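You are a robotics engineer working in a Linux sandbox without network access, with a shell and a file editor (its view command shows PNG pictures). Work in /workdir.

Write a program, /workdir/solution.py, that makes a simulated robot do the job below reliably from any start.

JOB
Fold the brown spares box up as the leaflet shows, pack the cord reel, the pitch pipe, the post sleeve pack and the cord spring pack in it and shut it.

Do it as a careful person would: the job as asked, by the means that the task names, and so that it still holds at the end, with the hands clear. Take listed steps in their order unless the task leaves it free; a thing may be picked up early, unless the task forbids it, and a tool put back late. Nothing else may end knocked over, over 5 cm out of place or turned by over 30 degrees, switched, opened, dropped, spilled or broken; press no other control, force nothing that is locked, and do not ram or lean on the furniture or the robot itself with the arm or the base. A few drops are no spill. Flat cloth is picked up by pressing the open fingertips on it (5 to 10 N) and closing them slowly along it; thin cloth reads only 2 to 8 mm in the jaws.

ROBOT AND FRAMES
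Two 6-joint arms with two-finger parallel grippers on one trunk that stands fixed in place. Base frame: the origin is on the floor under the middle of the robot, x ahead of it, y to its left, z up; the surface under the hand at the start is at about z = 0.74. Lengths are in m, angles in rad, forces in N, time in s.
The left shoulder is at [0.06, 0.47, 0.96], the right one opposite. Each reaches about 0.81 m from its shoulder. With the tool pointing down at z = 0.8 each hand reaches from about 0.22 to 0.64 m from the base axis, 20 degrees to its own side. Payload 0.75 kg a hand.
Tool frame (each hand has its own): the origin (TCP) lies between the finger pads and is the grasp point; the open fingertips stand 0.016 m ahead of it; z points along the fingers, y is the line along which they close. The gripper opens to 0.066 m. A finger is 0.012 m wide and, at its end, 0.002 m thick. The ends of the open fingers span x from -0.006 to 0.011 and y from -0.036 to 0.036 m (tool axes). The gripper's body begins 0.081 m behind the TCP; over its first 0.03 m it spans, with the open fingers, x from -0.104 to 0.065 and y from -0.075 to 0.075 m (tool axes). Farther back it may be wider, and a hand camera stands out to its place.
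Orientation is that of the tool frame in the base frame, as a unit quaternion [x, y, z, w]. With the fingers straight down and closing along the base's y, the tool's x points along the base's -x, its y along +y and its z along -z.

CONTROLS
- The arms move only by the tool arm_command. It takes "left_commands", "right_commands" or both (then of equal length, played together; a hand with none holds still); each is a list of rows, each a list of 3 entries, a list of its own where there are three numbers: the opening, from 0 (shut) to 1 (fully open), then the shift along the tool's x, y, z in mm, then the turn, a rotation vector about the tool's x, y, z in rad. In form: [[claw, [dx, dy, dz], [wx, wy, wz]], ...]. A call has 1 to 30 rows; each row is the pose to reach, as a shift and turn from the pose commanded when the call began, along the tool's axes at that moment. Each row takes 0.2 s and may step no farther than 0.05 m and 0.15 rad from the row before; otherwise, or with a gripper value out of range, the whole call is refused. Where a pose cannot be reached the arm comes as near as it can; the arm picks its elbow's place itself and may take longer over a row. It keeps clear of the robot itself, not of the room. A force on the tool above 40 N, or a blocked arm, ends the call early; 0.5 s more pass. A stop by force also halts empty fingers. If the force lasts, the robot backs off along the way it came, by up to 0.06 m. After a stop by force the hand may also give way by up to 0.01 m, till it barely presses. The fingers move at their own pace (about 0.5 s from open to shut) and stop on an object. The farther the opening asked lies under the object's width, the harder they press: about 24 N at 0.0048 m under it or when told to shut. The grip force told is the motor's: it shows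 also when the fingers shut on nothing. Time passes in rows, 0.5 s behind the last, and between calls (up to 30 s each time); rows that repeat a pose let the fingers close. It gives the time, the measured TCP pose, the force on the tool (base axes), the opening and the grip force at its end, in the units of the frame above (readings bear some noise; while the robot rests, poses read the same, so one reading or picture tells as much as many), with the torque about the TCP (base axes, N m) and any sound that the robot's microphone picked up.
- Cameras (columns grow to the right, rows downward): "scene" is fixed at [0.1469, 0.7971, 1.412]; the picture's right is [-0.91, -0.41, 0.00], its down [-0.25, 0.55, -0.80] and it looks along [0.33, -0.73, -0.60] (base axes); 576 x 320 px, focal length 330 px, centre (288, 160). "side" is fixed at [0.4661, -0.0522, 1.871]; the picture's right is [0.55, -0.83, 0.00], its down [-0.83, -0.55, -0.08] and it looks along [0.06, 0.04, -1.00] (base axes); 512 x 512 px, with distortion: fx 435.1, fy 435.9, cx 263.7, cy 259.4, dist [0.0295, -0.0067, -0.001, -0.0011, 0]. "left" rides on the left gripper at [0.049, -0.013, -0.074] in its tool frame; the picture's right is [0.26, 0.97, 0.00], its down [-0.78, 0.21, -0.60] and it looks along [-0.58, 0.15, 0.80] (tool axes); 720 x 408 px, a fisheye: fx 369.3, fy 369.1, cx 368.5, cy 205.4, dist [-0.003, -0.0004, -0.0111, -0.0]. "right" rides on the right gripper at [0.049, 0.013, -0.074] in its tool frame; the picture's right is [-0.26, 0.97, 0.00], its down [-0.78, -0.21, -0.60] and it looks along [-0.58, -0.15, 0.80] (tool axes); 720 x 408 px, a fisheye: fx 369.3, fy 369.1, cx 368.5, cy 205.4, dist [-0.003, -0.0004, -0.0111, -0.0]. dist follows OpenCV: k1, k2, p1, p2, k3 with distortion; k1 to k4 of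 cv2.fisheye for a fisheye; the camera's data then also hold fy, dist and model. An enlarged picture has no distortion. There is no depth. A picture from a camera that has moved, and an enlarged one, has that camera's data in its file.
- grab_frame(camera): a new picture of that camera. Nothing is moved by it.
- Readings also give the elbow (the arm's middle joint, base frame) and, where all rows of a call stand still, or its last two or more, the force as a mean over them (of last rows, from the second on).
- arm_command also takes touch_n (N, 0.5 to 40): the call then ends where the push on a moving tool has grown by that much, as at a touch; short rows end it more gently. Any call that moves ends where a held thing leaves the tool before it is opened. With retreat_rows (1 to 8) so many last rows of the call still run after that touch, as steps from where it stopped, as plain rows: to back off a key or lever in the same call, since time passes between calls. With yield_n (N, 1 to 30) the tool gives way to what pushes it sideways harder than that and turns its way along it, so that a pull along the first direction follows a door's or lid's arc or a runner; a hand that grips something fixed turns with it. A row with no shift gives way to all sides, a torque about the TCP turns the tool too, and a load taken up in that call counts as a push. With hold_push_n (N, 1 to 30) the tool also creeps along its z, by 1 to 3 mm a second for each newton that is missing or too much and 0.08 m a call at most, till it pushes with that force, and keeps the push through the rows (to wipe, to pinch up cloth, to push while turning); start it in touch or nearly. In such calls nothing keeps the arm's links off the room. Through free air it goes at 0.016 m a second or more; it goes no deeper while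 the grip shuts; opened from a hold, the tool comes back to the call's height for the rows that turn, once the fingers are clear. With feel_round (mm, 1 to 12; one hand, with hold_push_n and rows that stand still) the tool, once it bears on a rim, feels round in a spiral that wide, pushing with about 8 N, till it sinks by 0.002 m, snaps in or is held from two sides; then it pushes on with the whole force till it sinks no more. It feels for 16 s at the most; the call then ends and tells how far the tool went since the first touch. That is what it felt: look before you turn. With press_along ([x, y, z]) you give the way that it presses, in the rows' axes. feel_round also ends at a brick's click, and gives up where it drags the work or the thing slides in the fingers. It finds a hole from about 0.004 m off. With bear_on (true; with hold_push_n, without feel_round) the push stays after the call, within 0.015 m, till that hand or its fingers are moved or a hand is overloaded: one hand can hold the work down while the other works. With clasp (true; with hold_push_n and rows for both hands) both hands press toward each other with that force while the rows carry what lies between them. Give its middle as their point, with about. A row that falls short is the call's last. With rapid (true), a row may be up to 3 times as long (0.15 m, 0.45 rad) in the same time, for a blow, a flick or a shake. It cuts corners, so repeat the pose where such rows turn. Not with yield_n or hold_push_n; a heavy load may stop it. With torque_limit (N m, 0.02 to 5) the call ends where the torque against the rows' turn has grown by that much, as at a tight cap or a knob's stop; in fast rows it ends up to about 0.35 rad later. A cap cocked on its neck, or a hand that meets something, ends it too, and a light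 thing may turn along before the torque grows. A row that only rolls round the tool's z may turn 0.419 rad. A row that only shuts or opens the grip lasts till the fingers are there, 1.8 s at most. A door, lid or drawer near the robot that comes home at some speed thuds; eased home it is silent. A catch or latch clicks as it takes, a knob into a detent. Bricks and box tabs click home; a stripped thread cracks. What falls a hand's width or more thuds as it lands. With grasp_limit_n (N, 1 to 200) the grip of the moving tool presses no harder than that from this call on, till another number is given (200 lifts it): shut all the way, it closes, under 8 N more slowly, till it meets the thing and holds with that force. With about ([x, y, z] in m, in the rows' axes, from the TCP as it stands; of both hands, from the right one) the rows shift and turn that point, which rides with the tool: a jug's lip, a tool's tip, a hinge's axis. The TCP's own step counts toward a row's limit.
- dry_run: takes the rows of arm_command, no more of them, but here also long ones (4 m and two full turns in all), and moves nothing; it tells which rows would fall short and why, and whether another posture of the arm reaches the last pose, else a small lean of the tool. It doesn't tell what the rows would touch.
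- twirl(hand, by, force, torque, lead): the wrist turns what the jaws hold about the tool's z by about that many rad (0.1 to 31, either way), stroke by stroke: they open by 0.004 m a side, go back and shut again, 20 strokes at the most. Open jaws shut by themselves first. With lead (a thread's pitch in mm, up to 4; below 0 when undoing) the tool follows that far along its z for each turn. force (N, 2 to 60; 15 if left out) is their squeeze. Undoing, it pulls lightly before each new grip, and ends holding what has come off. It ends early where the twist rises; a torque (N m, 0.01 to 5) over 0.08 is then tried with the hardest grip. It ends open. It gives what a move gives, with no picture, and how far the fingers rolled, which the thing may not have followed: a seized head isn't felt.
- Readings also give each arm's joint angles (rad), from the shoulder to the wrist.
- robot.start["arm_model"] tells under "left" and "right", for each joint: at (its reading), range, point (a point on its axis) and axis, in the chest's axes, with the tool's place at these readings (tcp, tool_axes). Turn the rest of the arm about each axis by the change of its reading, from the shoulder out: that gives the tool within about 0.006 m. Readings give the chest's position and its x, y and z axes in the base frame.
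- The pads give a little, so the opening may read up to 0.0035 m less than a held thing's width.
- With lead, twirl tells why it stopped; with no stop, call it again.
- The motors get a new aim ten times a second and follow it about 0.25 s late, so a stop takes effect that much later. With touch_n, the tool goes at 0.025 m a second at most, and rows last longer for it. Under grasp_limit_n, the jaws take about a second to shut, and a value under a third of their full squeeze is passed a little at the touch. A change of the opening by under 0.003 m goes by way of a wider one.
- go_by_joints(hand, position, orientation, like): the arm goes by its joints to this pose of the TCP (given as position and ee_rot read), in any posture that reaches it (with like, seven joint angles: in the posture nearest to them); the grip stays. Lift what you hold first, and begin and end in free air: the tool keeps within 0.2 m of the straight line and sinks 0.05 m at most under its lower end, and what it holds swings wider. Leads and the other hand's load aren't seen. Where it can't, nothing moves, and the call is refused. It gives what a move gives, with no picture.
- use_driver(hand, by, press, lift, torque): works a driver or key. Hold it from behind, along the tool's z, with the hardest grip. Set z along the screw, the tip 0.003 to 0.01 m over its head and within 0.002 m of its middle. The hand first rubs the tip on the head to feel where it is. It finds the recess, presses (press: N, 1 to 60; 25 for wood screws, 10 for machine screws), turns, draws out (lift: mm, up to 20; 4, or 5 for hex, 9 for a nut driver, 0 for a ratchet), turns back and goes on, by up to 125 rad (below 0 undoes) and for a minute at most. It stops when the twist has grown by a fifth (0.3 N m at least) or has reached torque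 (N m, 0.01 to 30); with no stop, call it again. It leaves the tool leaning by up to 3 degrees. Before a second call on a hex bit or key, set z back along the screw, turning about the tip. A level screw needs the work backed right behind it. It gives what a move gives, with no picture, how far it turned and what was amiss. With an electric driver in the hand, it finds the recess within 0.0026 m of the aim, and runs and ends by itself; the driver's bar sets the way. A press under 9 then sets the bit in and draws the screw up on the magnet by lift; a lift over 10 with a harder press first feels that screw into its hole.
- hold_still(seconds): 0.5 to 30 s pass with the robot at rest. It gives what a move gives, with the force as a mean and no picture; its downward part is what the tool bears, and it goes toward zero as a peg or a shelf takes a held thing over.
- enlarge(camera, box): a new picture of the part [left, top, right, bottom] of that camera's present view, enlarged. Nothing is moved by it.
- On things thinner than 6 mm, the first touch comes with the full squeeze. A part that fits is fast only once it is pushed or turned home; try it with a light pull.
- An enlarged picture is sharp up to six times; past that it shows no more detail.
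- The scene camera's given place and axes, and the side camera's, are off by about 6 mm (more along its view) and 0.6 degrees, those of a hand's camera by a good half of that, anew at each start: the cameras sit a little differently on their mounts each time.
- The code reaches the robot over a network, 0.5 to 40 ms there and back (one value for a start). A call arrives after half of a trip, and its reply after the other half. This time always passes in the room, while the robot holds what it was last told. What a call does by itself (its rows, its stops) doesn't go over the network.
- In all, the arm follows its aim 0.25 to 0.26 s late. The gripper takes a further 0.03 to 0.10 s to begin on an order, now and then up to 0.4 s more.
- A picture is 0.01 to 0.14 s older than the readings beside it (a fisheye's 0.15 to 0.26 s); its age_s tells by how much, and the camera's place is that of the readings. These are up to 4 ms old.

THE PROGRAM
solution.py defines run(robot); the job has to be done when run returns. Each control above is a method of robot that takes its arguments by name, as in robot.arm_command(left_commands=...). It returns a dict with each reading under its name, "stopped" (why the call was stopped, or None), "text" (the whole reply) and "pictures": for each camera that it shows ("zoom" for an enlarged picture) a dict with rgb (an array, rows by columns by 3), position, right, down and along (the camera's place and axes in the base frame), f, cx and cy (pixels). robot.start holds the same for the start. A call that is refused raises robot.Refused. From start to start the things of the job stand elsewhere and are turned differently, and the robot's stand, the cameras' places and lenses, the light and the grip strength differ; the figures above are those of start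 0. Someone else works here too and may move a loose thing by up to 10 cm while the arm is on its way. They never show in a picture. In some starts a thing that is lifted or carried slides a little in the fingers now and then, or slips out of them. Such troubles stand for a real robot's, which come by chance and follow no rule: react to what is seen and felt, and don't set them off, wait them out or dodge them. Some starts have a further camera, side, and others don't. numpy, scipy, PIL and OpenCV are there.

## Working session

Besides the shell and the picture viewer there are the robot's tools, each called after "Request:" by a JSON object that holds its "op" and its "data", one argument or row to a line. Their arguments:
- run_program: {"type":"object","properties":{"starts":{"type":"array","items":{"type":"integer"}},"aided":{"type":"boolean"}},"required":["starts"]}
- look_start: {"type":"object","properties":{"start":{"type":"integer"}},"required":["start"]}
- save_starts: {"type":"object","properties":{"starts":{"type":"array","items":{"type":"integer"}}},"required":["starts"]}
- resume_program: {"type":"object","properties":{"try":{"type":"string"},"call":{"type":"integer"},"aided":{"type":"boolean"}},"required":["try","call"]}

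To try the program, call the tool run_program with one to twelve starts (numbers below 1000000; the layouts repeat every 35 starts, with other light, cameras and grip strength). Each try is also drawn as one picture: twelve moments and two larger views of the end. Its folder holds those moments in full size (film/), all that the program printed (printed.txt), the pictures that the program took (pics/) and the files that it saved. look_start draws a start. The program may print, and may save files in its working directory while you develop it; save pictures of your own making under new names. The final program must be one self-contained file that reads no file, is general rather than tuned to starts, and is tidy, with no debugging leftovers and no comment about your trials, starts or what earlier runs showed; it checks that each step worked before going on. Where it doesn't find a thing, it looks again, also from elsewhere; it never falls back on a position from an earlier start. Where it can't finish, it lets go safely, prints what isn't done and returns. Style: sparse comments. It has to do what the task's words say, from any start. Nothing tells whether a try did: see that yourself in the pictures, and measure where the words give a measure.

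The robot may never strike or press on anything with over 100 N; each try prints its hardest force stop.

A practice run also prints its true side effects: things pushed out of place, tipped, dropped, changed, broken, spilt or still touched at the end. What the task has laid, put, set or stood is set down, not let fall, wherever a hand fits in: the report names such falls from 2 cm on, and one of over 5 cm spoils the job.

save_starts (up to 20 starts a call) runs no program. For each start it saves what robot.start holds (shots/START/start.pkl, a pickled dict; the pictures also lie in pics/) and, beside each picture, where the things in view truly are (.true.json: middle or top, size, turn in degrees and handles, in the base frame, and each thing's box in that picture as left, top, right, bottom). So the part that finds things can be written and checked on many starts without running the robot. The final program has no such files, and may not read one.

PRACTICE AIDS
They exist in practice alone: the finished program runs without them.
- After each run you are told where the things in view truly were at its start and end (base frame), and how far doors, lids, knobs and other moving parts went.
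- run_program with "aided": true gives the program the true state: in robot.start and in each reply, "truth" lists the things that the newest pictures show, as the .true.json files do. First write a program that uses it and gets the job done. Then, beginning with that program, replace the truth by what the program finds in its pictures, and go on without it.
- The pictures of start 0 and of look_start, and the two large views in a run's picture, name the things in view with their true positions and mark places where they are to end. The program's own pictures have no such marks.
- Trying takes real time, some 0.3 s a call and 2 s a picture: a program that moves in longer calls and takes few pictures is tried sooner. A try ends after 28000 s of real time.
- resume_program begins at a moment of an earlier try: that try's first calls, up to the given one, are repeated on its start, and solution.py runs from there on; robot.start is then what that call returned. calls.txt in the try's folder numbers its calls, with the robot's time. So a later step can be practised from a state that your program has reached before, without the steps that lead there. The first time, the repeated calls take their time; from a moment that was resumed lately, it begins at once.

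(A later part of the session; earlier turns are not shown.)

```bash
cd /workdir && cat src/e_fold.py
```

```text
# ---------------------------------------------------------------- folding

def ear_name(side, end):
    return f'{SIDES[side]}_{"back" if end > 0 else "front"}_ear'


def easier_roll(arm, path):
    """Of the two ways to hold the jaws, the sign that leaves the wrist more room along path(sign)."""
    def strain(sign):
        joints = [arm.solve(g.p, g.R) for g in path(sign)]
        if any(q is None for q in joints) or np.abs(np.diff(joints, axis=0)).max(initial=0) > 2.5:
            return 9
        return max(abs(q[5]) for q in joints)
    return min((1, -1), key=strain)


def tip_extent(R, way):
    return 0.006 * abs(way @ R[:, 0]) + 0.002 * abs(way @ R[:, 1])


def touching_with(R, way, p):
    """Where the tip is when its corner that is foremost along way is at p."""
    return p - R[:, :2] @ (np.sign(way @ R[:, :2]) * [0.006, 0.0015])


def standing(p, R):
    """Where the tip is when its lowest corner is at p."""
    return p + Z * tip_extent(R, Z)


def reaching(arm, points, least=0):
    """The most upright hand that reaches all the points."""
    way = np.mean(points, 0) - arm.shoulder
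    for lean in range(least, 50, 5):
        R = leaning(bearing(way), lean)
        joints = [arm.solve(p + Z * up, R) for p in points for up in (0, 0.1)]
        if all(q is not None and q[2] > 0.7 for q in joints):
            return R
    raise Failed(f'the {arm.name} hand does not reach {points[0].round(3)}')


class Hook:
    """A hand whose fingers close across a crease. Places are those of the outer finger's pad, from the crease."""

    def __init__(self, arm, crease, out, slant, lean, length):
        self.arm, self.crease, self.out, self.slant = arm, crease, out, slant
        self.roll = {}
        for self.sign in (1, -1):
            self.lean(lean)
            q = arm.solve(self.at(length, 0).p, self.R)
            self.roll[self.sign] = 9 if q is None else abs(q[5])
        self.sign = min(self.roll, key=self.roll.get)
        self.lean(lean)

    def lean(self, degrees):
        self.R = rot(cross(self.out, Z) * -rad(degrees)) @ frame(self.slant - Z, self.out * self.sign)

    def at(self, outward, up, opening=66, force=None):
        pad = standing(self.crease + (self.out * outward + Z * up) * MM, self.R)
        return Goal(pad - self.R[:, 1] * self.sign * opening * MM / 2, self.R, opening / 66, force)

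    def measured(self):
        p, R = self.arm.pose
        pad = p + R[:, 1] * self.sign * self.arm.width / 2 - Z * tip_extent(R, Z) - self.crease
        return pad @ self.out / MM, pad[2] / MM


class Folder:
    """The moves that fold the box. Each begins and ends with the hands free."""

    def __init__(self, robot):
        self.rig, self.box = Rig(robot), None

    @property
    def front(self):
        return self.rig.right if self.box.mirror > 0 else self.rig.left

    @property
    def back(self):
        return self.rig.left if self.box.mirror > 0 else self.rig.right

    def approach(self, goals, height=0.1):
        """Brings the hands close, then makes sure that the box has stayed where it was."""
        self.rig.travel(goals, height)
        self.rig.settle(*goals)
        views = [self.rig.look(a) for a in goals]
        self.note_near(views)
        if misfit(views, self.box) > 0.06:
            raise Failed('the box has moved')

    def drag(self, to):
        """Draws the blank over the table under two fingertips."""
        box, rig = self.box, self.rig
        spots = {self.front: (0, -20), self.back: (0, 240)}
        turns = {a: reaching(a, [box.at(*s, 3), to.at(*s, 3)], 10) for a, s in spots.items()}

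        def on(share, push=0):
            b = box.changed((to.state - box.state) * share)
            return {a: [Goal(standing(b.at(*s, 3), turns[a]), force=unit(to.at(*s) - box.at(*s)) * push - Z * 5)]
                    for a, s in spots.items()}

        self.approach({a: Goal(box.at(*s, 20), turns[a], 0) for a, s in spots.items()})
        rig.move(on(0), speed=0.05, wait=1)
        self.note('pressed', self.front, None)
        self.note('pressed', self.back)
        rig.move({a: [on(share, 2.5)[a][0] for share in np.linspace(0, 1, 6)[1:]] for a in spots}, speed=0.06, wait=1)
        self.note('dragged', self.front, None)
        self.note('dragged', self.back)
        rig.rise(*spots)
        self.box = to

    def hold(self, arm, spot, heading, lean):
        """The goal above the spot where a hand will hold the card down."""
        self.holder, self.spot = arm, self.box.at(*spot, 3)
        return {arm: Goal(self.spot + Z * 0.015, self.box.leaning(heading, lean), 0)}

    def bear(self, force=10, against=0):
        return [Goal(standing(self.spot, self.holder.aim[1]), force=against - Z * force)]

    def start_side(self, side):
        """Pinches a back ear across its width, one finger in the slit, and turns the side up enough to leave a gap."""
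        box, rig, arm = self.box, self.rig, self.back
        hook = Hook(arm, box.at(side * 96.5, 109), box.along(side, 0), box.along(0, -0.45 - 0.25 * side), 6.5, 50)
        self.approach({arm: hook.at(55, 12, 52), **self.hold(self.front, (side * 55, -45), 90, 35)})
        rig.move({arm: [hook.at(55, 0, 45.8, -Z)], self.holder: self.bear(0) + self.bear(9)}, speed=0.03, wait=1, grasp_limit_n=30)
        self.note('down', arm, None)
        rig.move({arm: [hook.at(48, 0, 45.8, -Z - hook.out * 5)]}, speed=0.03, wait=1)
        self.note('edge', arm, None)
        hook.lean(-1)
        rig.move({arm: [hook.at(48.5, 0, 45.8, -Z * 3 - hook.out * 2)]}, speed=0.03, wait=1)
        self.note('level', arm, None)
        hook.lean(0)
        held = hook.at(48.8, 0, 45.6)
        rig.go(arm, held.p, held.R, 39 / 66, -Z * 2, wait=3)
        self.note('shut', arm, None)
        if not 0.042 < arm.width < 0.048:
            rig.go(arm, grip=48.5 / 66, force=0 * Z, wait=2, grasp_limit_n=200)
            raise Failed('the finger did not find the slit')

        def rolled(degrees, opening):
            at, turn = box.at(side * 96.5, 0, 1.5), rot(cross(hook.out, Z) * rad(degrees))
            return Goal(at + turn @ (held.p - at), turn @ held.R, opening / 66, 0 * Z)

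        rig.move({arm: [rolled(5, 39)]}, speed=0.02)
        rig.move({arm: [rolled(17, 39), rolled(29, 39)]}, speed=0.05, wait=5)
        self.note('rolled', arm)
        rig.move({arm: [rolled(20, 39), rolled(11, 39)]}, speed=0.06)
        rig.move({arm: [rolled(11, 48.5)]}, wait=2, grasp_limit_n=200)
        rig.go(arm, arm.aim[0] + Z * 0.015, speed=0.05)
        rig.rise(*rig.arms)
        self.box = box.bent(**{SIDES[side] + '_side': 8})

    def fold_side(self, side):
        """Hooks a side that stands a little off the table and lays it over, while the other hand holds the card down."""
        box, rig, name, length = self.box, self.rig, SIDES[side] + '_side', 50.8
        if side > 0:
            arm, y, slant, holding = self.front, -55, 0.5, self.hold(self.back, (-30, 0), -90, 40)
        else:
            arm, y, slant, holding = self.back, 25, -0.2, self.hold(self.front, (40, -40), 90, 40)
        top, force, seconds = (160, 7, 6) if box[name] < 60 else (166, 10, 9)
        hook = Hook(arm, box.at(side * 96.5, y), box.along(side, 0), box.along(0, slant), 10, length)
        self.approach({arm: hook.at(length + 7, 20), **holding})

        def behind(angle, r, force):
            c, s = np.cos(rad(angle)), np.sin(rad(angle))
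            return hook.at(r * c + 1.5 * s, r * s + 1.5 - 1.5 * c, force=force * (Z * c - hook.out * s))

        push = -hook.out * 5
        path = [hook.at(length + 7, 1.5), hook.at(length - 1, 1.5, force=push)]
        rig.move({arm: path, self.holder: self.bear(0) + self.bear(13, -push / 2)}, speed=0.04)
        path = [hook.at(length * np.cos(rad(a)) - 1, length * np.sin(rad(a)) - low, force=push + Z) for a, low in ((20, 7), (35, 8), (50, 10))]
        rig.move({arm: path}, speed=0.04)
        self.note('50', arm)
        path = [behind(angle, length - 12, 4) for angle in range(70, top, 15)] + [behind(top, length - 12, force)]
        rig.move({arm: path, self.holder: self.bear(13, -push / 2) * 4 + self.bear(10)}, speed=0.06, wait=int(seconds * 5))
        self.note('top', arm)
        rig.move({arm: [behind(angle, length - 10, 0) for angle in (140, 120, 100, 75)]}, speed=0.1)
        rig.rise(*rig.arms)
        self.box = box.bent(**{name: 88})

    def fold_ear(self, side, end):
        """Turns an ear round its corner and pinches it towards its wall."""
        box, rig = self.box, self.rig
        arm, name = self.back if end > 0 else self.front, ear_name(side, end)
        holding = self.hold(self.front, (0, -15), 90, 22) if end > 0 else self.hold(self.back, (0, 45), -90, 38)
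        hook = Hook(arm, box.at(side * 96.5, end * 83.3), box.along(side, 0), box.along(0, -end * (0.65 + 0.15 * end)), 0, 0)

        def goals(*places):
            path = [hook.at(outer, 8, opening) for outer, _, opening in places]
            return [Goal(g.p + box.along(0, end * place[1]) * MM, g.R, g.grip) for g, place in zip(path, places)]

        fresh, start = box[name] < 60, min(44, 33 - 36 * np.tan(rad(box[name])))
        self.approach({arm: goals((start, 36, 66) if fresh else (8, 62, 50))[0], **holding})
        rig.move({self.holder: self.bear(0) + self.bear(11)}, speed=0.05)
        if fresh:
            rig.move({arm: goals((min(0, start), 42, 66), (-25, 36, 66), (-40, 18, 66), (-42, -7, 66))}, speed=0.06, wait=2)
            self.note('105', arm)
            rig.move({arm: goals((-40, 62, 66), (8, 62, 50))}, speed=0.1)
            self.note('back', arm)
        rig.move({arm: goals((8, 0, 48), (6, -15, 40), (4, -28, 32), (2, -36, 24 if fresh else 20))}, speed=0.06, wait=26)
        self.note('pinch', arm)
        rig.move({arm: goals((5, -25, 36), (8, 0, 48), (8, 30, 48))}, speed=0.1)
        rig.rise(*rig.arms)
        self.box = box.bent(**{name: 88})

    def roll_front(self, x=55):
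        """Lifts the tray by a side to get under the front panel, then raises it and rolls the inner wall over the ears."""
        box, rig, arm = self.box, self.rig, self.front
        hook = Hook(arm, box.at(x, -86.6), box.along(0, -1), 0 * Z, 45, 107)
        wall = Hook(self.back, box.at(96.5, 35), box.along(1, 0), box.along(0, -0.8), 0, 0)

        def way(degrees):
            return A([np.cos(rad(degrees)), np.sin(rad(degrees))])

        def inner(wall, top, roll, s):
            return A([0, 1.5]) + 50.9 * way(wall) + 6.8 * way(wall + top) + s * way(wall + roll) + 1.5 * way(wall + roll - 90)

        def behind(wall, top, roll, opening):
            tip = inner(wall, top, roll, 49) - 12 * way(max(wall + roll, 66))
            return hook.at(*(tip - opening * way(135)), opening)

        def astride(top, roll, lean, s):
            tip, across = inner(90, top, roll, s), way(-lean)
            corner = A([1.5, 53.5]) - tip
            opening = max((1.5 - tip[0]) / across[0], corner @ across - 0.08 * corner @ way(90 - lean))
            hook.lean(lean)
            return hook.at(*(tip + across * opening), opening, -Z * 3)

        self.approach({arm: hook.at(122, 12, 0), self.back: wall.at(15, 28, 30)})
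        rig.move({self.back: [wall.at(1.5, 28, 0)]}, wait=3)
        rig.move({self.back: [wall.at(1.5, 62, 0)]}, speed=0.05, wait=1)
        rig.move({arm: [hook.at(116, 7, 0), hook.at(100, 7, 0)]}, speed=0.05)
        self.note('under', arm)
        rig.move({arm: [behind(13, 4, 6, 0), behind(20, 6, 10, 0)], self.back: [wall.at(1.5, 40, 0), wall.at(1.5, 28, 0, -Z * 4)]}, speed=0.04)
        rig.move({arm: [behind(34, 9, 16, 0), behind(50, 10, 17, 0), behind(70, 10, 17, 20), behind(90, 10, 17, 40)]}, speed=0.05)
        self.note(17, arm)
        rig.move({arm: [behind(90, 35, 45, 52), behind(90, 62, 72, 60)]}, speed=0.05)
        self.note(72, arm)
        for top, roll, lean, s in (85, 96, 32, 40), (96, 120, 18, 43), (96, 140, 5, 45), (96, 155, -2, 46):
            rig.move({arm: [astride(top, roll, lean, s)]}, speed=0.05)
            self.note(roll, arm)
        hook.lean(-5)
        rig.move({arm: [hook.at(1.5, 11, 27, 0 * Z)]}, speed=0.05)
        hook.lean(3)
        rig.move({arm: [Goal(grip=0), Goal(hook.at(1.5, 11, 10).p, hook.R)]}, speed=0.03, wait=2)
        self.note('squeezed', arm)
        for k in range(3):
            rig.move({arm: [Goal()]}, wait=3)
            self.note('more', arm)
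            if arm.width < 0.0105:
                break
        hook.lean(-6)
        rig.move({arm: [Goal(R=hook.R), Goal(force=-Z * 6)]}, speed=0.03, wait=2)
        self.note('rocked', arm)
        rig.move({arm: [hook.at(8, 14, 24, 0 * Z)], self.back: [wall.at(12, 28, 24, 0 * Z)]}, wait=3)
        self.note('open', arm)
        rig.rise(*rig.arms)
        self.box = box.bent(front_wall=90, wall_top=90, inner_wall=90)

    def press_tabs(self):
        box, rig, arm = self.box, self.rig, self.front
        top = box.at(0, -81, 54)
        hook = Hook(arm, top, box.along(1, 0), 0 * Z, 0, 0)
        self.approach({arm: Goal(top + Z * 0.012, hook.R, 0.6)})
        for force in 6, 12, 18:
            rig.move({arm: [Goal(top, force=-Z * force)]}, speed=0.04, wait=3)
            self.note(f'press {force}', arm)
            if rig.clicks > 1:
                break
        rig.rise(arm)

    def side_grasp(self, box, sign):
        R = frame(box.along(0, 0.5, -1), box.along(sign, 0))
        return Goal(standing(box.at(96.5, -36, 26), R), R, 0, 0 * Z)

    def take_side(self, later=()):
        """The front hand takes the far side between its jaws, pointing to the lid, and bears down on it."""
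        rig, arm = self.rig, self.front
        sign = easier_roll(arm, lambda sign: [self.side_grasp(b, sign) for b in (self.box, *later)])
        grasp = self.side_grasp(self.box, sign)
        self.approach({arm: Goal(grasp.p, grasp.R, 0.55)})
        rig.move({arm: [grasp]}, wait=3)
        self.note('side taken', arm)
        if not 0.001 < arm.width < 0.006:
            raise Failed('the side is not between the jaws')
        rig.go(arm, force=-Z * 5, speed=0.05)
        return sign

    def leave_side(self):
        self.rig.go(self.front, force=0 * Z, speed=0.05)
        self.rig.go(self.front, grip=0.45, wait=3)
        self.rig.rise(self.front)

    def slide(self, to):
        """Moves the tray over the table by its far side."""
        way = [self.box.changed((to.state - self.box.state) * share) for share in np.linspace(0, 1, 7)]
        sign = self.take_side(way)
        self.rig.move({self.front: [self.side_grasp(b, sign) for b in way]}, speed=0.08, wait=1, carrying=True)
        self.box = to
        self.leave_side()

    def raise_lid(self, x=58):
        """Tips the tray to get a finger under the flap, then pushes the lid over till the back wall stands."""
        box, rig, arm = self.box, self.rig, self.back
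        hook = Hook(arm, box.at(x, 86.6), box.along(0, 1), 0 * Z, 45, 256)

        def tipped(degrees, force=0):
            edge, turn = box.at(-98, 0), rot(cross(box.along(1, 0), Z) * rad(degrees))
            return Goal(edge + turn @ (grasp.p - edge), turn @ grasp.R, force=-Z * force)

        def behind(wall, lid, y, lean, clear=0):
            hook.lean(lean)
            return Goal(box.bent(back_wall=wall, lid=lid).on('lid', x, y, -3 - clear), hook.R, 0, 0 * Z)

        grasp = self.side_grasp(box, self.take_side())
        rig.travel({arm: hook.at(272, 22, 0)})
        rig.move({self.front: [tipped(8), tipped(16)]}, speed=0.06, wait=1)
        self.note('tipped', self.front, pic=True)
        rig.move({arm: [hook.at(246, 20, 0), hook.at(241, 42, 0)]}, speed=0.06)
        rig.move({arm: [behind(10, 6, 329, 45, 12), behind(18, 12, 329, 45, 8)], self.front: [tipped(8), tipped(0, 5)]}, speed=0.06)
        self.note('under', arm, pic=True)
        stages = [behind(28, 19, 326, 45, 3), behind(40, 29, 324, 48), behind(51, 38, 325, 52), behind(61, 46, 327, 55)]
        rig.move({arm: stages}, speed=0.1, wait=30)
        self.note('steep', arm, shape=box.bent(back_wall=61, lid=46))
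        rig.move({arm: stages[-2::-1] + [behind(20, 14, 326, 45), behind(20, 14, 365, 45)]})
        self.note('rest', arm, pic=True, shape=box.bent(back_wall=26, lid=21))
        rig.move({arm: [hook.at(235, 20, 0), hook.at(60, 18, 0)]}, speed=0.1)
        self.note('low', arm, pic=True, shape=box.bent(back_wall=40, lid=35))
        rig.move({arm: [behind(48, 0, 120, 45), behind(62, 0, 125, 45), behind(77, 0, 127, 45), behind(91, 0, 128, 45), Goal(force=box.along(0, -8))]},
                 speed=0.05, wait=35)
        self.note('holder', self.front)
        self.note('up', arm, pic=True, shape=box.bent(back_wall=90, lid=27, flap=3))
        rig.move({arm: [behind(70, 0, 127, 45), hook.at(45, 28, 0), hook.at(130, 40, 0), hook.at(190, 150, 0), hook.at(190, 270, 0)]})
        self.note('rest', arm, pic=True, shape=box.bent(back_wall=52, lid=25))
        self.box = box.bent(back_wall=43, lid=30)
        self.leave_side()

    def bend(self, panel, spot, pointing, stages, seconds, rest, away, slack=0):
        """Pinches a panel of the raised lid and turns it about its crease through the stages (hinge angles)."""
        box, rig, arm = self.box, self.rig, self.back

        def holding(b, sign, grip=0, back=0):
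            R = frame(b.way(panel, *pointing), b.way(panel, 0, 0, sign))
            return Goal(b.on(panel, *spot) - R[:, 2] * back * MM, R, grip)

        shapes = [box.bent(**stage) for stage in stages if stage[panel] > box[panel] + 5]
        sign = easier_roll(arm, lambda sign: [holding(b, sign) for b in [box] + shapes])
        ready = holding(box, sign, 1, 75)
        self.take_side()
        rig.swing({arm: Goal(ready.p + Z * 0.055 + box.along(0, 0.06), ready.R, 1)})
        rig.move({arm: [ready, holding(box, sign, 1)]})
        self.note('before', arm, shape=box)
        rig.move({arm: [Goal(grip=0)]}, wait=4)
        self.note('pinched', arm)
        if arm.width < 0.001:
            raise Failed('the card is not between the jaws')
        rig.move({arm: [holding(b, sign) for b in shapes]}, speed=0.08, wait=int(seconds * 5))
        self.note('bent', arm, pic=True, shape=shapes[-1])
        self.box = box.bent(**{panel: rest})
        back = [holding(b, sign) for b in shapes[-2::-1] if b[panel] > rest + 10]
        eased = holding(self.box.bent(lid=box['lid'] - slack), sign)
        rig.move({arm: back + [eased]}, speed=0.1)
        rig.move({arm: [Goal(grip=0.5)]}, wait=2)
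        rig.move({arm: [Goal(holding(self.box, sign, back=back_off).p) for back_off in (0, away)]})
        self.note('free', arm, shape=self.box)
        rig.rise(arm, height=0.28)
        self.leave_side()

    def bend_wing(self, side):
        wing = SIDES[side] + '_wing'
        self.bend(wing, (side * 125, 263), (-side * 0.5, -1), [{wing: a} for a in (25, 50, 75, 95, 115, 135, 147, 158)], 8, 92, 70)

    def bend_flap(self):
        wall, lid = self.box['back_wall'], self.box['lid']
        stages = [dict(flap=a, back_wall=wall - low * 0.1, lid=lid - low * 0.9) for a, low in ((25, 4), (50, 10), (75, 17), (97, 23), (118, 29))]
        self.bend('flap', (-40, 316), (0.5, -1), stages, 4, 65, 42, 20)

    def lower_lid(self):
        """Pushes the lid over close to its crease, so that the back wall stands before the wings pass the ears."""
        box, rig = self.box, self.rig
        stop = Hook(self.front, box.at(0, -88), box.along(0, -1), 0 * Z, 52, 0)
        push = Hook(self.back, box.at(0, 88), box.along(0, 1), 0 * Z, 50, 0)

        def pushing(wall, lid, up, force):
            shape = box.bent(back_wall=wall, lid=lid)
            return Goal(shape.on('lid', 0, 137.5 + up, 0), push.R, 0, shape.way('lid', 0, 0, 1) * force)

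        rig.swing({self.back: push.at(220, 250, 0)})
        self.approach({self.front: stop.at(12, 30, 0), self.back: push.at(170, 45, 0)})
        rig.move({self.front: [stop.at(2, 30, 0)], self.back: [push.at(65, 45, 0)]}, speed=0.1)
        self.note('behind', self.back, pic=True, shape=box)
        for wall, lid, up, force in (52, 32, 17, 1), (68, 37, 17, 2), (85, 41, 17, 3), (90, 45, 18, 4), (90, 54, 25, 4), (90, 62, 34, 3.5):
            rig.move({self.back: [pushing(wall, lid, up, force)], self.front: [Goal(force=box.along(0, 0.7 * force))]}, speed=0.05)
            self.note(f'{wall} {lid}', self.back, shape=box.bent(back_wall=wall, lid=lid))
        self.note('stop', self.front, pic=True)
        self.box = box.bent(back_wall=90, lid=62)

    def tuck_flap(self):
        """One jaw takes the lid over while the other turns the flap in; the second hand backs the box."""
        box, rig, arm = self.box, self.rig, self.front
        tuck = Hook(arm, box.at(0, -88), box.along(0, -1), 0 * Z, 15, 0)
        stop = Hook(self.back, box.at(0, 88), box.along(0, 1), 0 * Z, 50, 0)

        def on_lid(lid, behind, lean, opening, force):
            _, y, z = box.local(box.bent(lid=lid).on('lid', 0, 300.5 - behind, 0))
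            tuck.lean(lean)
            return tuck.at(opening * np.cos(rad(lean)) - 88 - y, z - opening * np.sin(rad(lean)), opening, force)

        def astride(lid, flap, push=0, down=0):
            lean = max(6, lid - 63)
            across, deep = 37 * np.cos(rad(lean + 90 - lid)), 37 * np.sin(rad(lean + 90 - lid))
            ahead = ((deep - 1.5) * np.cos(rad(flap)) + 1.5) / np.sin(rad(flap))
            return on_lid(lid, across - ahead, lean, 37, box.along(0, push, -down))

        rig.move({arm: [Goal(force=0 * Z), tuck.at(45, 40, 0), tuck.at(40, 170, 37), on_lid(48, 14, 6, 37, 0 * Z)]})
        rig.move({arm: [on_lid(51, 14, 6, 37, 0 * Z)]}, speed=0.06)
        rig.settle(arm, within=0.002)
        self.note('above', arm, pic=True, shape=box)
        rig.move({arm: [on_lid(60, 15, 6, 37, 0 * Z), astride(69, 55, 0, 0.5)]}, speed=0.06)
        self.note('caught', arm, pic=True)
        rig.move({self.back: [stop.at(-20, 85, 0, 0 * Z), stop.at(14, 62, 0), stop.at(10, 45, 0), stop.at(-1, 45, 0)]}, speed=0.08)
        self.note('backed', self.back)
        for lid, flap, force in (70, 85, 2.5), (70, 106, 4.5), (75, 108, 4.5), (80.5, 104, 4):
            rig.move({arm: [astride(lid, flap, force, 1)], self.back: [Goal(force=box.along(0, -force))]}, speed=0.04)
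            self.note(f'{lid} {flap}', arm)
        rig.make_up(arm, -Z)
        self.note('deep', arm, pic=True)
        self.note('stop', self.back)
        down = -arm.force[2]
        rig.move({arm: [astride(80.5, 88, 0, down)], self.back: [Goal(force=0 * Z)]}, speed=0.02)
        self.note('eased', arm, pic=True)
        self.note('stop', self.back)
        rig.move({arm: [on_lid(83, 30, 0, 37, -Z * down)]}, speed=0.03)
        self.note('turned', arm, pic=True)
        rig.move({arm: [on_lid(90.5, 33, -5, 37, -Z * (down + 1))]}, speed=0.03)
        rig.make_up(arm, -Z)
        rig.move({arm: [Goal()]}, wait=40)
        self.note('pressed', arm, pic=True)
        rig.move({arm: [on_lid(80, 33, -5, 37, 0 * Z)], self.back: [stop.at(12, 46, 0)]}, speed=0.04)
        self.note('free', arm, pic=True)
        rig.rise(*rig.arms, height=0.12)
        self.box = box.bent(back_wall=89, lid=91, flap=88)
```

```bash
cd /workdir && cat src/f_pack.py src/g_job.py
```

```text
# ---------------------------------------------------------------- packing

OVER_THINGS, OVER_WALLS = 0.034, 0.064
SLOTS = [(x, y) for y in (34, -34) for x in (43, -43)]


def gripping(p, R):
    """Where the fingertips are when they hold a thing whose foot is at p."""
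    return p + R[:, 2] * [1, 1, 0] * 0.007 + Z * (0.005 + 0.02 * abs(R[2, 1]))


def carries(arm, R, route, turn):
    """Whether the arm follows the route without a jump, turning the thing on the first leg."""
    poses = [(route[0] + (route[1] - route[0]) * s, rot_z(turn * s) @ R) for s in np.linspace(0, 1, 9)]
    joints = [arm.solve(gripping(p, R), R) for p, R in poses + [(p, poses[-1][1]) for p in route[2:]]]
    return all(q is not None and q[2] > 0.55 and abs(q[5]) < 2.8 for q in joints) and np.abs(np.diff(joints, axis=0)).max() < 1


class Packer(Folder):
    """Picks the things up and sets them down. A grasp is the hand's orientation, which turns with the thing."""

    def __init__(self, robot):
        super().__init__(robot)
        self.items = [Item(*row) for row in ITEMS]

    def others(self, item):
        return [i for i in self.items if i is not item and i.p is not None]

    def grasps(self, arm, item, most=45):
        """The grasps that the arm reaches, the most upright and roomy first."""
        tops = [i.corners(*i.p[:2], i.yaw)[1] for i in self.others(item)]
        card = self.box.points(*EDGES[:2])[::3]
        near = np.vstack([[Z * 9], card[card[:, 2] > TABLE + 0.01], *tops, *((c + np.roll(c, 1, 0)) / 2 for c in tops)])
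        headings = range(0, 360, 20) if item.round else np.degrees(item.yaw) + A([0, 180])
        found = []
        for heading, lean, tilt in product(headings, range(-min(most, 30), most + 1, 5), (0, 6, -6, 12, -12)[:5 if most else 1]):
            R = leaning(heading, lean) @ rot(X * rad(tilt))
            joints = [arm.solve(gripping(item.p + Z * up, R), R) for up in (0, 0.12)]
            if all(q is not None and q[2] > 0.55 and abs(q[5]) < 2.8 for q in joints):
                tips = [item.p + Z * 0.015 + R[:, 1] * s * (item.size[1] / 2 + 0.012) for s in (1, -1)]
                room = cdist(np.vstack([tips, arm.body(joints[0])]), near).min()
                cost = abs(lean) + 3 * abs(tilt) + 2 * abs(joints[0][5]) + 1500 * max(0, 0.022 - room)
                found.append((cost, len(found), R))
        return [R for *_, R in sorted(found)]

    def carry(self, item, plan):
        """plan() gives the arm, the grasp, the route of the thing's foot, and its turn about the vertical."""
        rig, was = self.rig, item.p
        arm, R = plan()[:2]
        rig.travel({arm: Goal(gripping(item.p, R) + R @ [0.018, 0, -0.075], R, 1)}, height=0.12)
        rig.move({arm: [Goal()]}, wait=1)
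        if not item.find([rig.look(arm)]):
            item.p = None
            raise Failed(f'the {item.name} is not where it was')
        self.note_item(f'{item.name} seen', item, 0)
        if np.linalg.norm(item.p - was) > 0.015:
            raise Failed(f'the {item.name} has moved')

        arm, R, route, turn = plan()
        at, opening = gripping(item.p, R), min(1, (item.size[1] + 0.017) / FULL_OPEN)
        rig.swing({arm: Goal(at - R[:, 2] * 0.06, R, opening)})
        rig.go(arm, at - R[:, 2] * 0.03)
        rig.settle(arm)
        rig.go(arm, at, speed=0.06)
        rig.go(arm, grip=0, wait=4)
        item.p, down = None, rot_z(turn) @ R
        self.check_grip(arm, item)
        rig.move({arm: [Goal(at + Z * 0.01), Goal(gripping(route[0], R))]}, speed=0.06, carrying=True)
        rig.move({arm: [Goal(gripping(p, down), down) for p in route[1:-1]]}, speed=0.12, carrying=True)
        rig.settle(arm, within=0.002)
        self.check_grip(arm, item)
        rig.go(arm, gripping(route[-1], down), force=-Z, speed=0.06, carrying=True, wait=1)
        rig.make_up(arm, -Z, 3)
        self.check_grip(arm, item)
        rig.go(arm, grip=(item.size[1] + 0.009) / FULL_OPEN, force=0 * Z, wait=3)
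        item.p, item.yaw = A([*route[-1][:2], TABLE]), item.yaw + turn
        rig.go(arm, arm.aim[0] - down[:, 2] * 0.03, speed=0.08)
        rig.rise(arm, height=0.12)

    def check_grip(self, arm, item):
        self.note_item(f'width {arm.width * 1000:.1f}', item)
        if not -0.006 < arm.width - item.size[1] < 0.003:
            raise Failed(f'the {item.name} is not between the jaws')

    def by_nearness(self, item):
        return sorted(self.rig.arms, key=lambda a: np.linalg.norm(a.shoulder - item.p))

    def upright(self, item, within):
        arm = self.by_nearness(item)[0]
        return np.linalg.norm((item.p - arm.shoulder)[:2]) < within and bool(self.grasps(arm, item, 0))

    def set_aside(self, item, room):
        """Sets it down on the nearest cell of room where a hand can take it from above."""
        def plan():
            arm = self.by_nearness(item)[0]
            reach = np.linalg.norm((GRID - arm.shoulder)[..., :2], axis=2)
            apart = [np.linalg.norm(GRID - i.p, axis=2) > 0.095 for i in self.others(item)]
            spots = GRID[np.all([room, reach > 0.23, reach < 0.53, GRID[..., 1] * arm.side > 0, *apart], 0)]
            spots = spots[np.argsort(np.linalg.norm(spots - item.p, axis=1))]
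            for R, to in product(self.grasps(arm, item)[:3], spots[::20]):
                turn = wrap(rad(bearing(to - arm.shoulder) - bearing(item.p - arm.shoulder)))
                route = [item.p + Z * OVER_THINGS, to + Z * OVER_THINGS, to]
                if carries(arm, R, route, turn):
                    return arm, R, route, turn
            raise Failed(f'no place is found to set the {item.name} aside')
        self.carry(item, plan)

    def put_in(self, item):
        """Brings it in over a side, well in front of the wings, with the hand's large camera turned from the lid."""
        box = self.box

        def plan():
            taken = [i.p for i in self.others(item) if i.packed]
            free = [slot for slot in SLOTS if all(np.linalg.norm(box.at(*slot) - p) > 0.045 for p in taken)]
            across, side = box.along(1, 0) if item.round else box.along(0, 1), np.sign(box.local(item.p)[0])
            for arm in self.by_nearness(item):
                for (x, y), R in product(sorted(free, key=lambda slot: -slot[0] * side), self.grasps(arm, item, 0)):
                    route = [item.p + Z * OVER_THINGS, box.at(side * 155, -25) + Z * OVER_THINGS]
                    route += [box.at(*spot) + Z * OVER_WALLS for spot in ((side * 155, -25), (x, -25), (x, y))] + [box.at(x, y, 3)]
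                    for turn in sorted((wrap(rad(bearing(across * s) - bearing(R[:, 1]))) for s in (1, -1)), key=abs):
                        if rot_z(turn) @ R[:, 0] @ box.along(0, 1) > -0.5 and carries(arm, R, route, turn):
                            return arm, R, route, turn
            raise Failed(f'no hand takes the {item.name} to the box')
        self.carry(item, plan)


# ---------------------------------------------------------------- the job

# x, y towards the front wall and turn of the box for each part of the work
FOLDING, RAISING, BENDING, PACKING = (0.413, 0.047, 0), (0.405, 0.047, 0), (0.372, -0.015, -10), (0.39, 0, 90)
# x, y, z, heading, lean and roll of the left hand; the right one mirrors it
SURVEY = [(0.30, 0.44, 1.04, 0, -5, 15), (0.27, 0.20, 1.04, 10, 0, 15), (0.36, 0.30, 1.04, 70, -5, 15)]
SIGHTS = [(0.415, 0.17, 1.03, -90, -5, 15), (0.33, 0.16, 0.95, 0, 0, 0), (0.30, 0.17, 0.88, -40, 25, 20),
          (0.45, 0.20, 0.86, -100, 30, -25), (0.40, 0.17, 0.93, -30, 10, 100), (0.36, 0.15, 0.84, -30, 0, -20)]
LID_PARTS = ('back_wall', 'lid', 'flap', 'far_wing', 'near_wing')


def both(rig, x, y, z, heading, lean, roll, middle=0.0):
    return {a: Goal(A([x, middle + y * a.side, z]), leaning(heading * a.side, lean, roll * a.side), 1) for a in rig.arms}


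def eye_at(arm, p, heading, lean):
    """The goal that brings a hand's camera to p."""
    R = leaning(heading, lean, 15 * arm.side)
    return Goal(p - R @ [0.046, -0.013 * arm.side, -0.09], R, 1)


class Job(Packer):
    todo = 'finding the blank'

    def free_height(self):
        return max(0.12, self.box.outlines()[:, 2].max() - TABLE + 0.05) if self.box else 0.12

    def survey(self, higher=0.0):
        """Views of the whole table."""
        rig, views = self.rig, []
        rig.rise(*rig.arms, height=self.free_height())
        for k, (x, y, z, *turn) in enumerate(SURVEY):
            views += rig.look_from(both(rig, x + higher / 2, y, z + higher, *turn))
            if k < 2:
                views.append(rig.overview(GRID[::20, ::20].reshape(-1, 3)))
        return views

    def calibrate(self, views, reaches):
        """Looks at the flat blank from many postures to learn the errors of joints and cameras."""
        rig = self.rig
        for sight in SIGHTS:
            views += rig.look_from(both(rig, *sight, 0.6 * self.box.at(0, 70)[1]))
            if sight[2] == 0.88:
                views.append(rig.overview(self.box.outlines() * 1.2 - self.box.at(0, 70) * 0.2))
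        self.box, rig.errors, misses = calibrate(views, roughly(views, self.box), rig.errors, reaches)
        for arm in rig.arms:
            arm.correct(rig.errors[arm.name])
        self.note_cal(views, misses)
        return len(misses) > 500 and np.median(misses) < 1

    def find_blank(self):
        for higher in 0, 0.03, -0.04:
            views = self.survey(higher)
            self.box = find_box(views, Box([0, 0, 0]))
            if misfit(views, self.box) < 0.3 and self.calibrate(views, (40, 30, 20, 12, 6, 4)):
                return views
        raise Failed('the blank is not found')

    def find(self, item, views=None):
        for higher in 0, 0.03, -0.04:
            if item.find(views or self.survey(higher)):
                return
            views = None
        raise Failed(f'the {item.name} is not found')

    def sights(self, higher):
        """Where the hands look at the box from."""
        box, up = self.box, Z * higher
        if abs(box.along(0, 1)[0]) > 0.7:
            return {a: eye_at(a, A([0.33, 0.21 * a.side, 1.13]) + up, -75 * a.side, 0) for a in self.rig.arms}
        ahead, back = bearing(box.along(0, 1)), bearing(box.along(0, -1))
        if self.free_height() > 0.16:
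            return {self.front: eye_at(self.front, box.at(0, -175, 390) + up, ahead, 10),
                    self.back: eye_at(self.back, box.at(-150, 260, 410) + up, bearing(box.along(1, -0.6)), 5)}
        box = box.moved_to(*FOLDING) if abs(box.local(box.moved_to(*FOLDING).at(0, 0))[:2]).max() > 70 else box
        return {self.front: eye_at(self.front, box.at(0, -190, 380) + up, ahead, -5),
                self.back: eye_at(self.back, box.at(0, 210, 380) + up, back, -5)}

    def measure(self, loose=()):
        """Finds the box's place and the angles of the loose creases."""
        rig, views = self.rig, []
        ears = [name for name in loose if 'ear' in name and self.box[name] > 45]
        rig.rise(*rig.arms)
        for again in range(3):
            if again:
                views += self.survey(0.02 * (again - 1))
                self.box = max(self.box, Box(find_box(views, self.box).state, self.box.mirror), key=partial(overlap, views))
            else:
                views += rig.look_from(self.sights(0))
                views.append(rig.overview(self.box.outlines() * 1.3 - self.box.at(0, 50) * 0.3))
            seen = [name for name in loose if name not in ears]
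            self.box, misses = exactly(views, roughly(views, self.box, seen), seen)
            self.box = self.box.bent(**{ear: ear_angle(views, self.box, ear)[0] for ear in ears})
            self.note_fit(views, loose, misses)
            if misfit(views, self.box) < 0.04 and np.sum(misses < 1.5) > 60:
                return views
        raise Failed('the box is not seen as it should be')

    def repeat(self, what, action, done, loose=(), place=None, tries=3):
        """Does a step, looks at the result, and does it again while that falls short."""
        self.todo, reason = what, None
        for _ in range(tries):
            if done():
                return
            if place:
                self.bring(*place)
                self.todo = what
            try:
                action()
            except Failed as failure:
                reason = failure
                self.note_failed(failure)
                self.rig.let_go(self.free_height())
            self.measure(loose)
        if not done():
            raise Failed(reason or 'it did not stay as it was put')

    def bring(self, x, y, turn, slack=1.0):
        """Moves the box to where both hands reach what comes next."""
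        def there():
            off = np.abs(self.box.pose - self.box.moved_to(x, y, turn).pose)
            return np.all(off < A([0.007, 0.015, 0.045]) * slack)

        def move():
            (self.slide if self.box['front_wall'] > 60 else self.drag)(self.box.moved_to(x, y, turn))
        self.repeat('moving the box into reach', move, there, tries=6)

    def working_room(self):
        """The cells that the blank and the low parts of the hands will pass over."""
        to, mask = self.box.moved_to(*FOLDING), np.zeros(GRID.shape[:2], np.uint8)
        for share in np.linspace(0, 1, 12):
            mask |= painted(cells(self.box.changed((to.state - self.box.state) * share).outlines()), mask.shape)
        for x, ends in ((35, 80), (-360, 0)), ((35, 80), (0, 400)), ((-170, 160), (-150, 150)):
            cv2.fillConvexPoly(mask, cv2.convexHull(cells([to.at(*corner) for corner in product(x, ends)])), 1)
        return cv2.distanceTransform(1 - mask, cv2.DIST_L2, 5) * CELL

    def handle(self, item, what, action, done):
        self.todo, reason = what, None
        for _ in range(6):
            if item.p is None:
                self.find(item)
            if done():
                return
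            try:
                action()
            except Failed as failure:
                reason = failure
                self.note_failed(failure)
                self.rig.let_go(0.12)
        raise Failed(reason or 'it did not stay where it was put')

    def clear_table(self, views):
        """Sets aside the things that lie in the way, or too far off to be taken from above."""
        for item in self.items:
            self.todo = f'finding the {item.name}'
            self.find(item, views)
        clearance = self.working_room()
        ground = from_above(views, lambda v: v.table, 0.01).astype(np.uint8)
        for item in self.items:
            cv2.circle(ground, cells(item.p).tolist(), 14, 1, -1)
        ground |= clearance == 0
        ground = cv2.morphologyEx(ground, cv2.MORPH_CLOSE, np.ones((3, 3)))
        self.room = (cv2.distanceTransform(ground, cv2.DIST_L2, 5) * CELL > 0.055) & (GRID[..., 0] > 0.25)

        def clear(item):
            return clearance[tuple(cells(item.p)[::-1])] > item.size[0] / 2 + 0.012 and self.upright(item, 0.55)

        for item in sorted(self.items, key=lambda i: i.p[0]):
            self.handle(item, f'setting the {item.name} aside', partial(self.set_aside, item, self.room & (clearance > 0.06)),
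                        partial(clear, item))

    def fold_tray(self):
        for side, name in SIDES.items():
            self.repeat(f'lifting the {name} side', partial(self.start_side, side), lambda: self.box[name + '_side'] > 4,
                        [name + '_side'], FOLDING, 5)
        for side, name in SIDES.items():
            self.repeat(f'folding the {name} side up', partial(self.fold_side, side), lambda: self.box[name + '_side'] > 79,
                        [name + '_side', ear_name(side, 1), ear_name(side, -1)], FOLDING)
        self.fold_ears(-1)
        self.repeat('rolling the front wall over', self.roll_front, lambda: self.box['front_wall'] > 80, ['front_wall'], FOLDING)
        self.repeat('pressing the tabs home', self.press_tabs, lambda: self.rig.clicks > 1)
        self.fold_ears(1)

    def fold_ears(self, end):
        for side in SIDES:
            ear = ear_name(side, end)
            self.repeat(f'folding the {ear.replace("_", " ")} in', partial(self.fold_ear, side, end), lambda: self.box[ear] > 76,
                        [ear], FOLDING)

    def fold_lid(self):
        self.repeat('raising the back wall', self.raise_lid, lambda: self.box['back_wall'] > 25, LID_PARTS[:3], RAISING)
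        for side, name in SIDES.items():
            self.repeat(f'folding the {name} wing in', partial(self.bend_wing, side), lambda: self.box[name + '_wing'] > 80,
                        (*LID_PARTS[:3], name + '_wing'), BENDING)
        self.repeat('folding the flap in', self.bend_flap, lambda: self.box['flap'] > 45, LID_PARTS[:3], BENDING)

    def inside(self, item):
        x, y, _ = self.box.local(item.p)
        return abs(x) < 80 and abs(y) < 70

    def pack_one(self, item):
        if not self.upright(item, 0.565):
            away = np.abs(GRID[..., 1] - self.box.pose[1]) > 0.2
            return self.set_aside(item, self.room & away)
        self.put_in(item)
        if not item.find(self.measure()):
            item.p = None

    def pack(self):
        self.bring(*PACKING, 1.5)
        for item in self.items:
            self.handle(item, f'packing the {item.name}', partial(self.pack_one, item), partial(self.inside, item))
            item.packed = True

    def shut(self):
        def close():
            self.lower_lid()
            self.tuck_flap()
        self.repeat('shutting the lid', close, lambda: self.box['back_wall'] + self.box['lid'] > 174, LID_PARTS[:2], BENDING)

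    def begin(self):
        self.clear_table(self.find_blank())
        self.bring(*FOLDING)
        self.todo = 'measuring the blank'
        if not self.calibrate([], (15, 8, 5, 4)):
            raise Failed('its outline is not seen well enough')

    def work(self):
        for part in self.begin, self.fold_tray, self.fold_lid, self.pack, self.shut:
            part()


def run(robot):
    job = Job(robot)
    try:
        job.work()
        print('Done: the box is folded, packed and shut.')
    except (Failed, robot.Refused) as failure:
        print(f'Not done: {job.todo} and all that follows it ({failure}).')
        job.rig.let_go(job.free_height())
```

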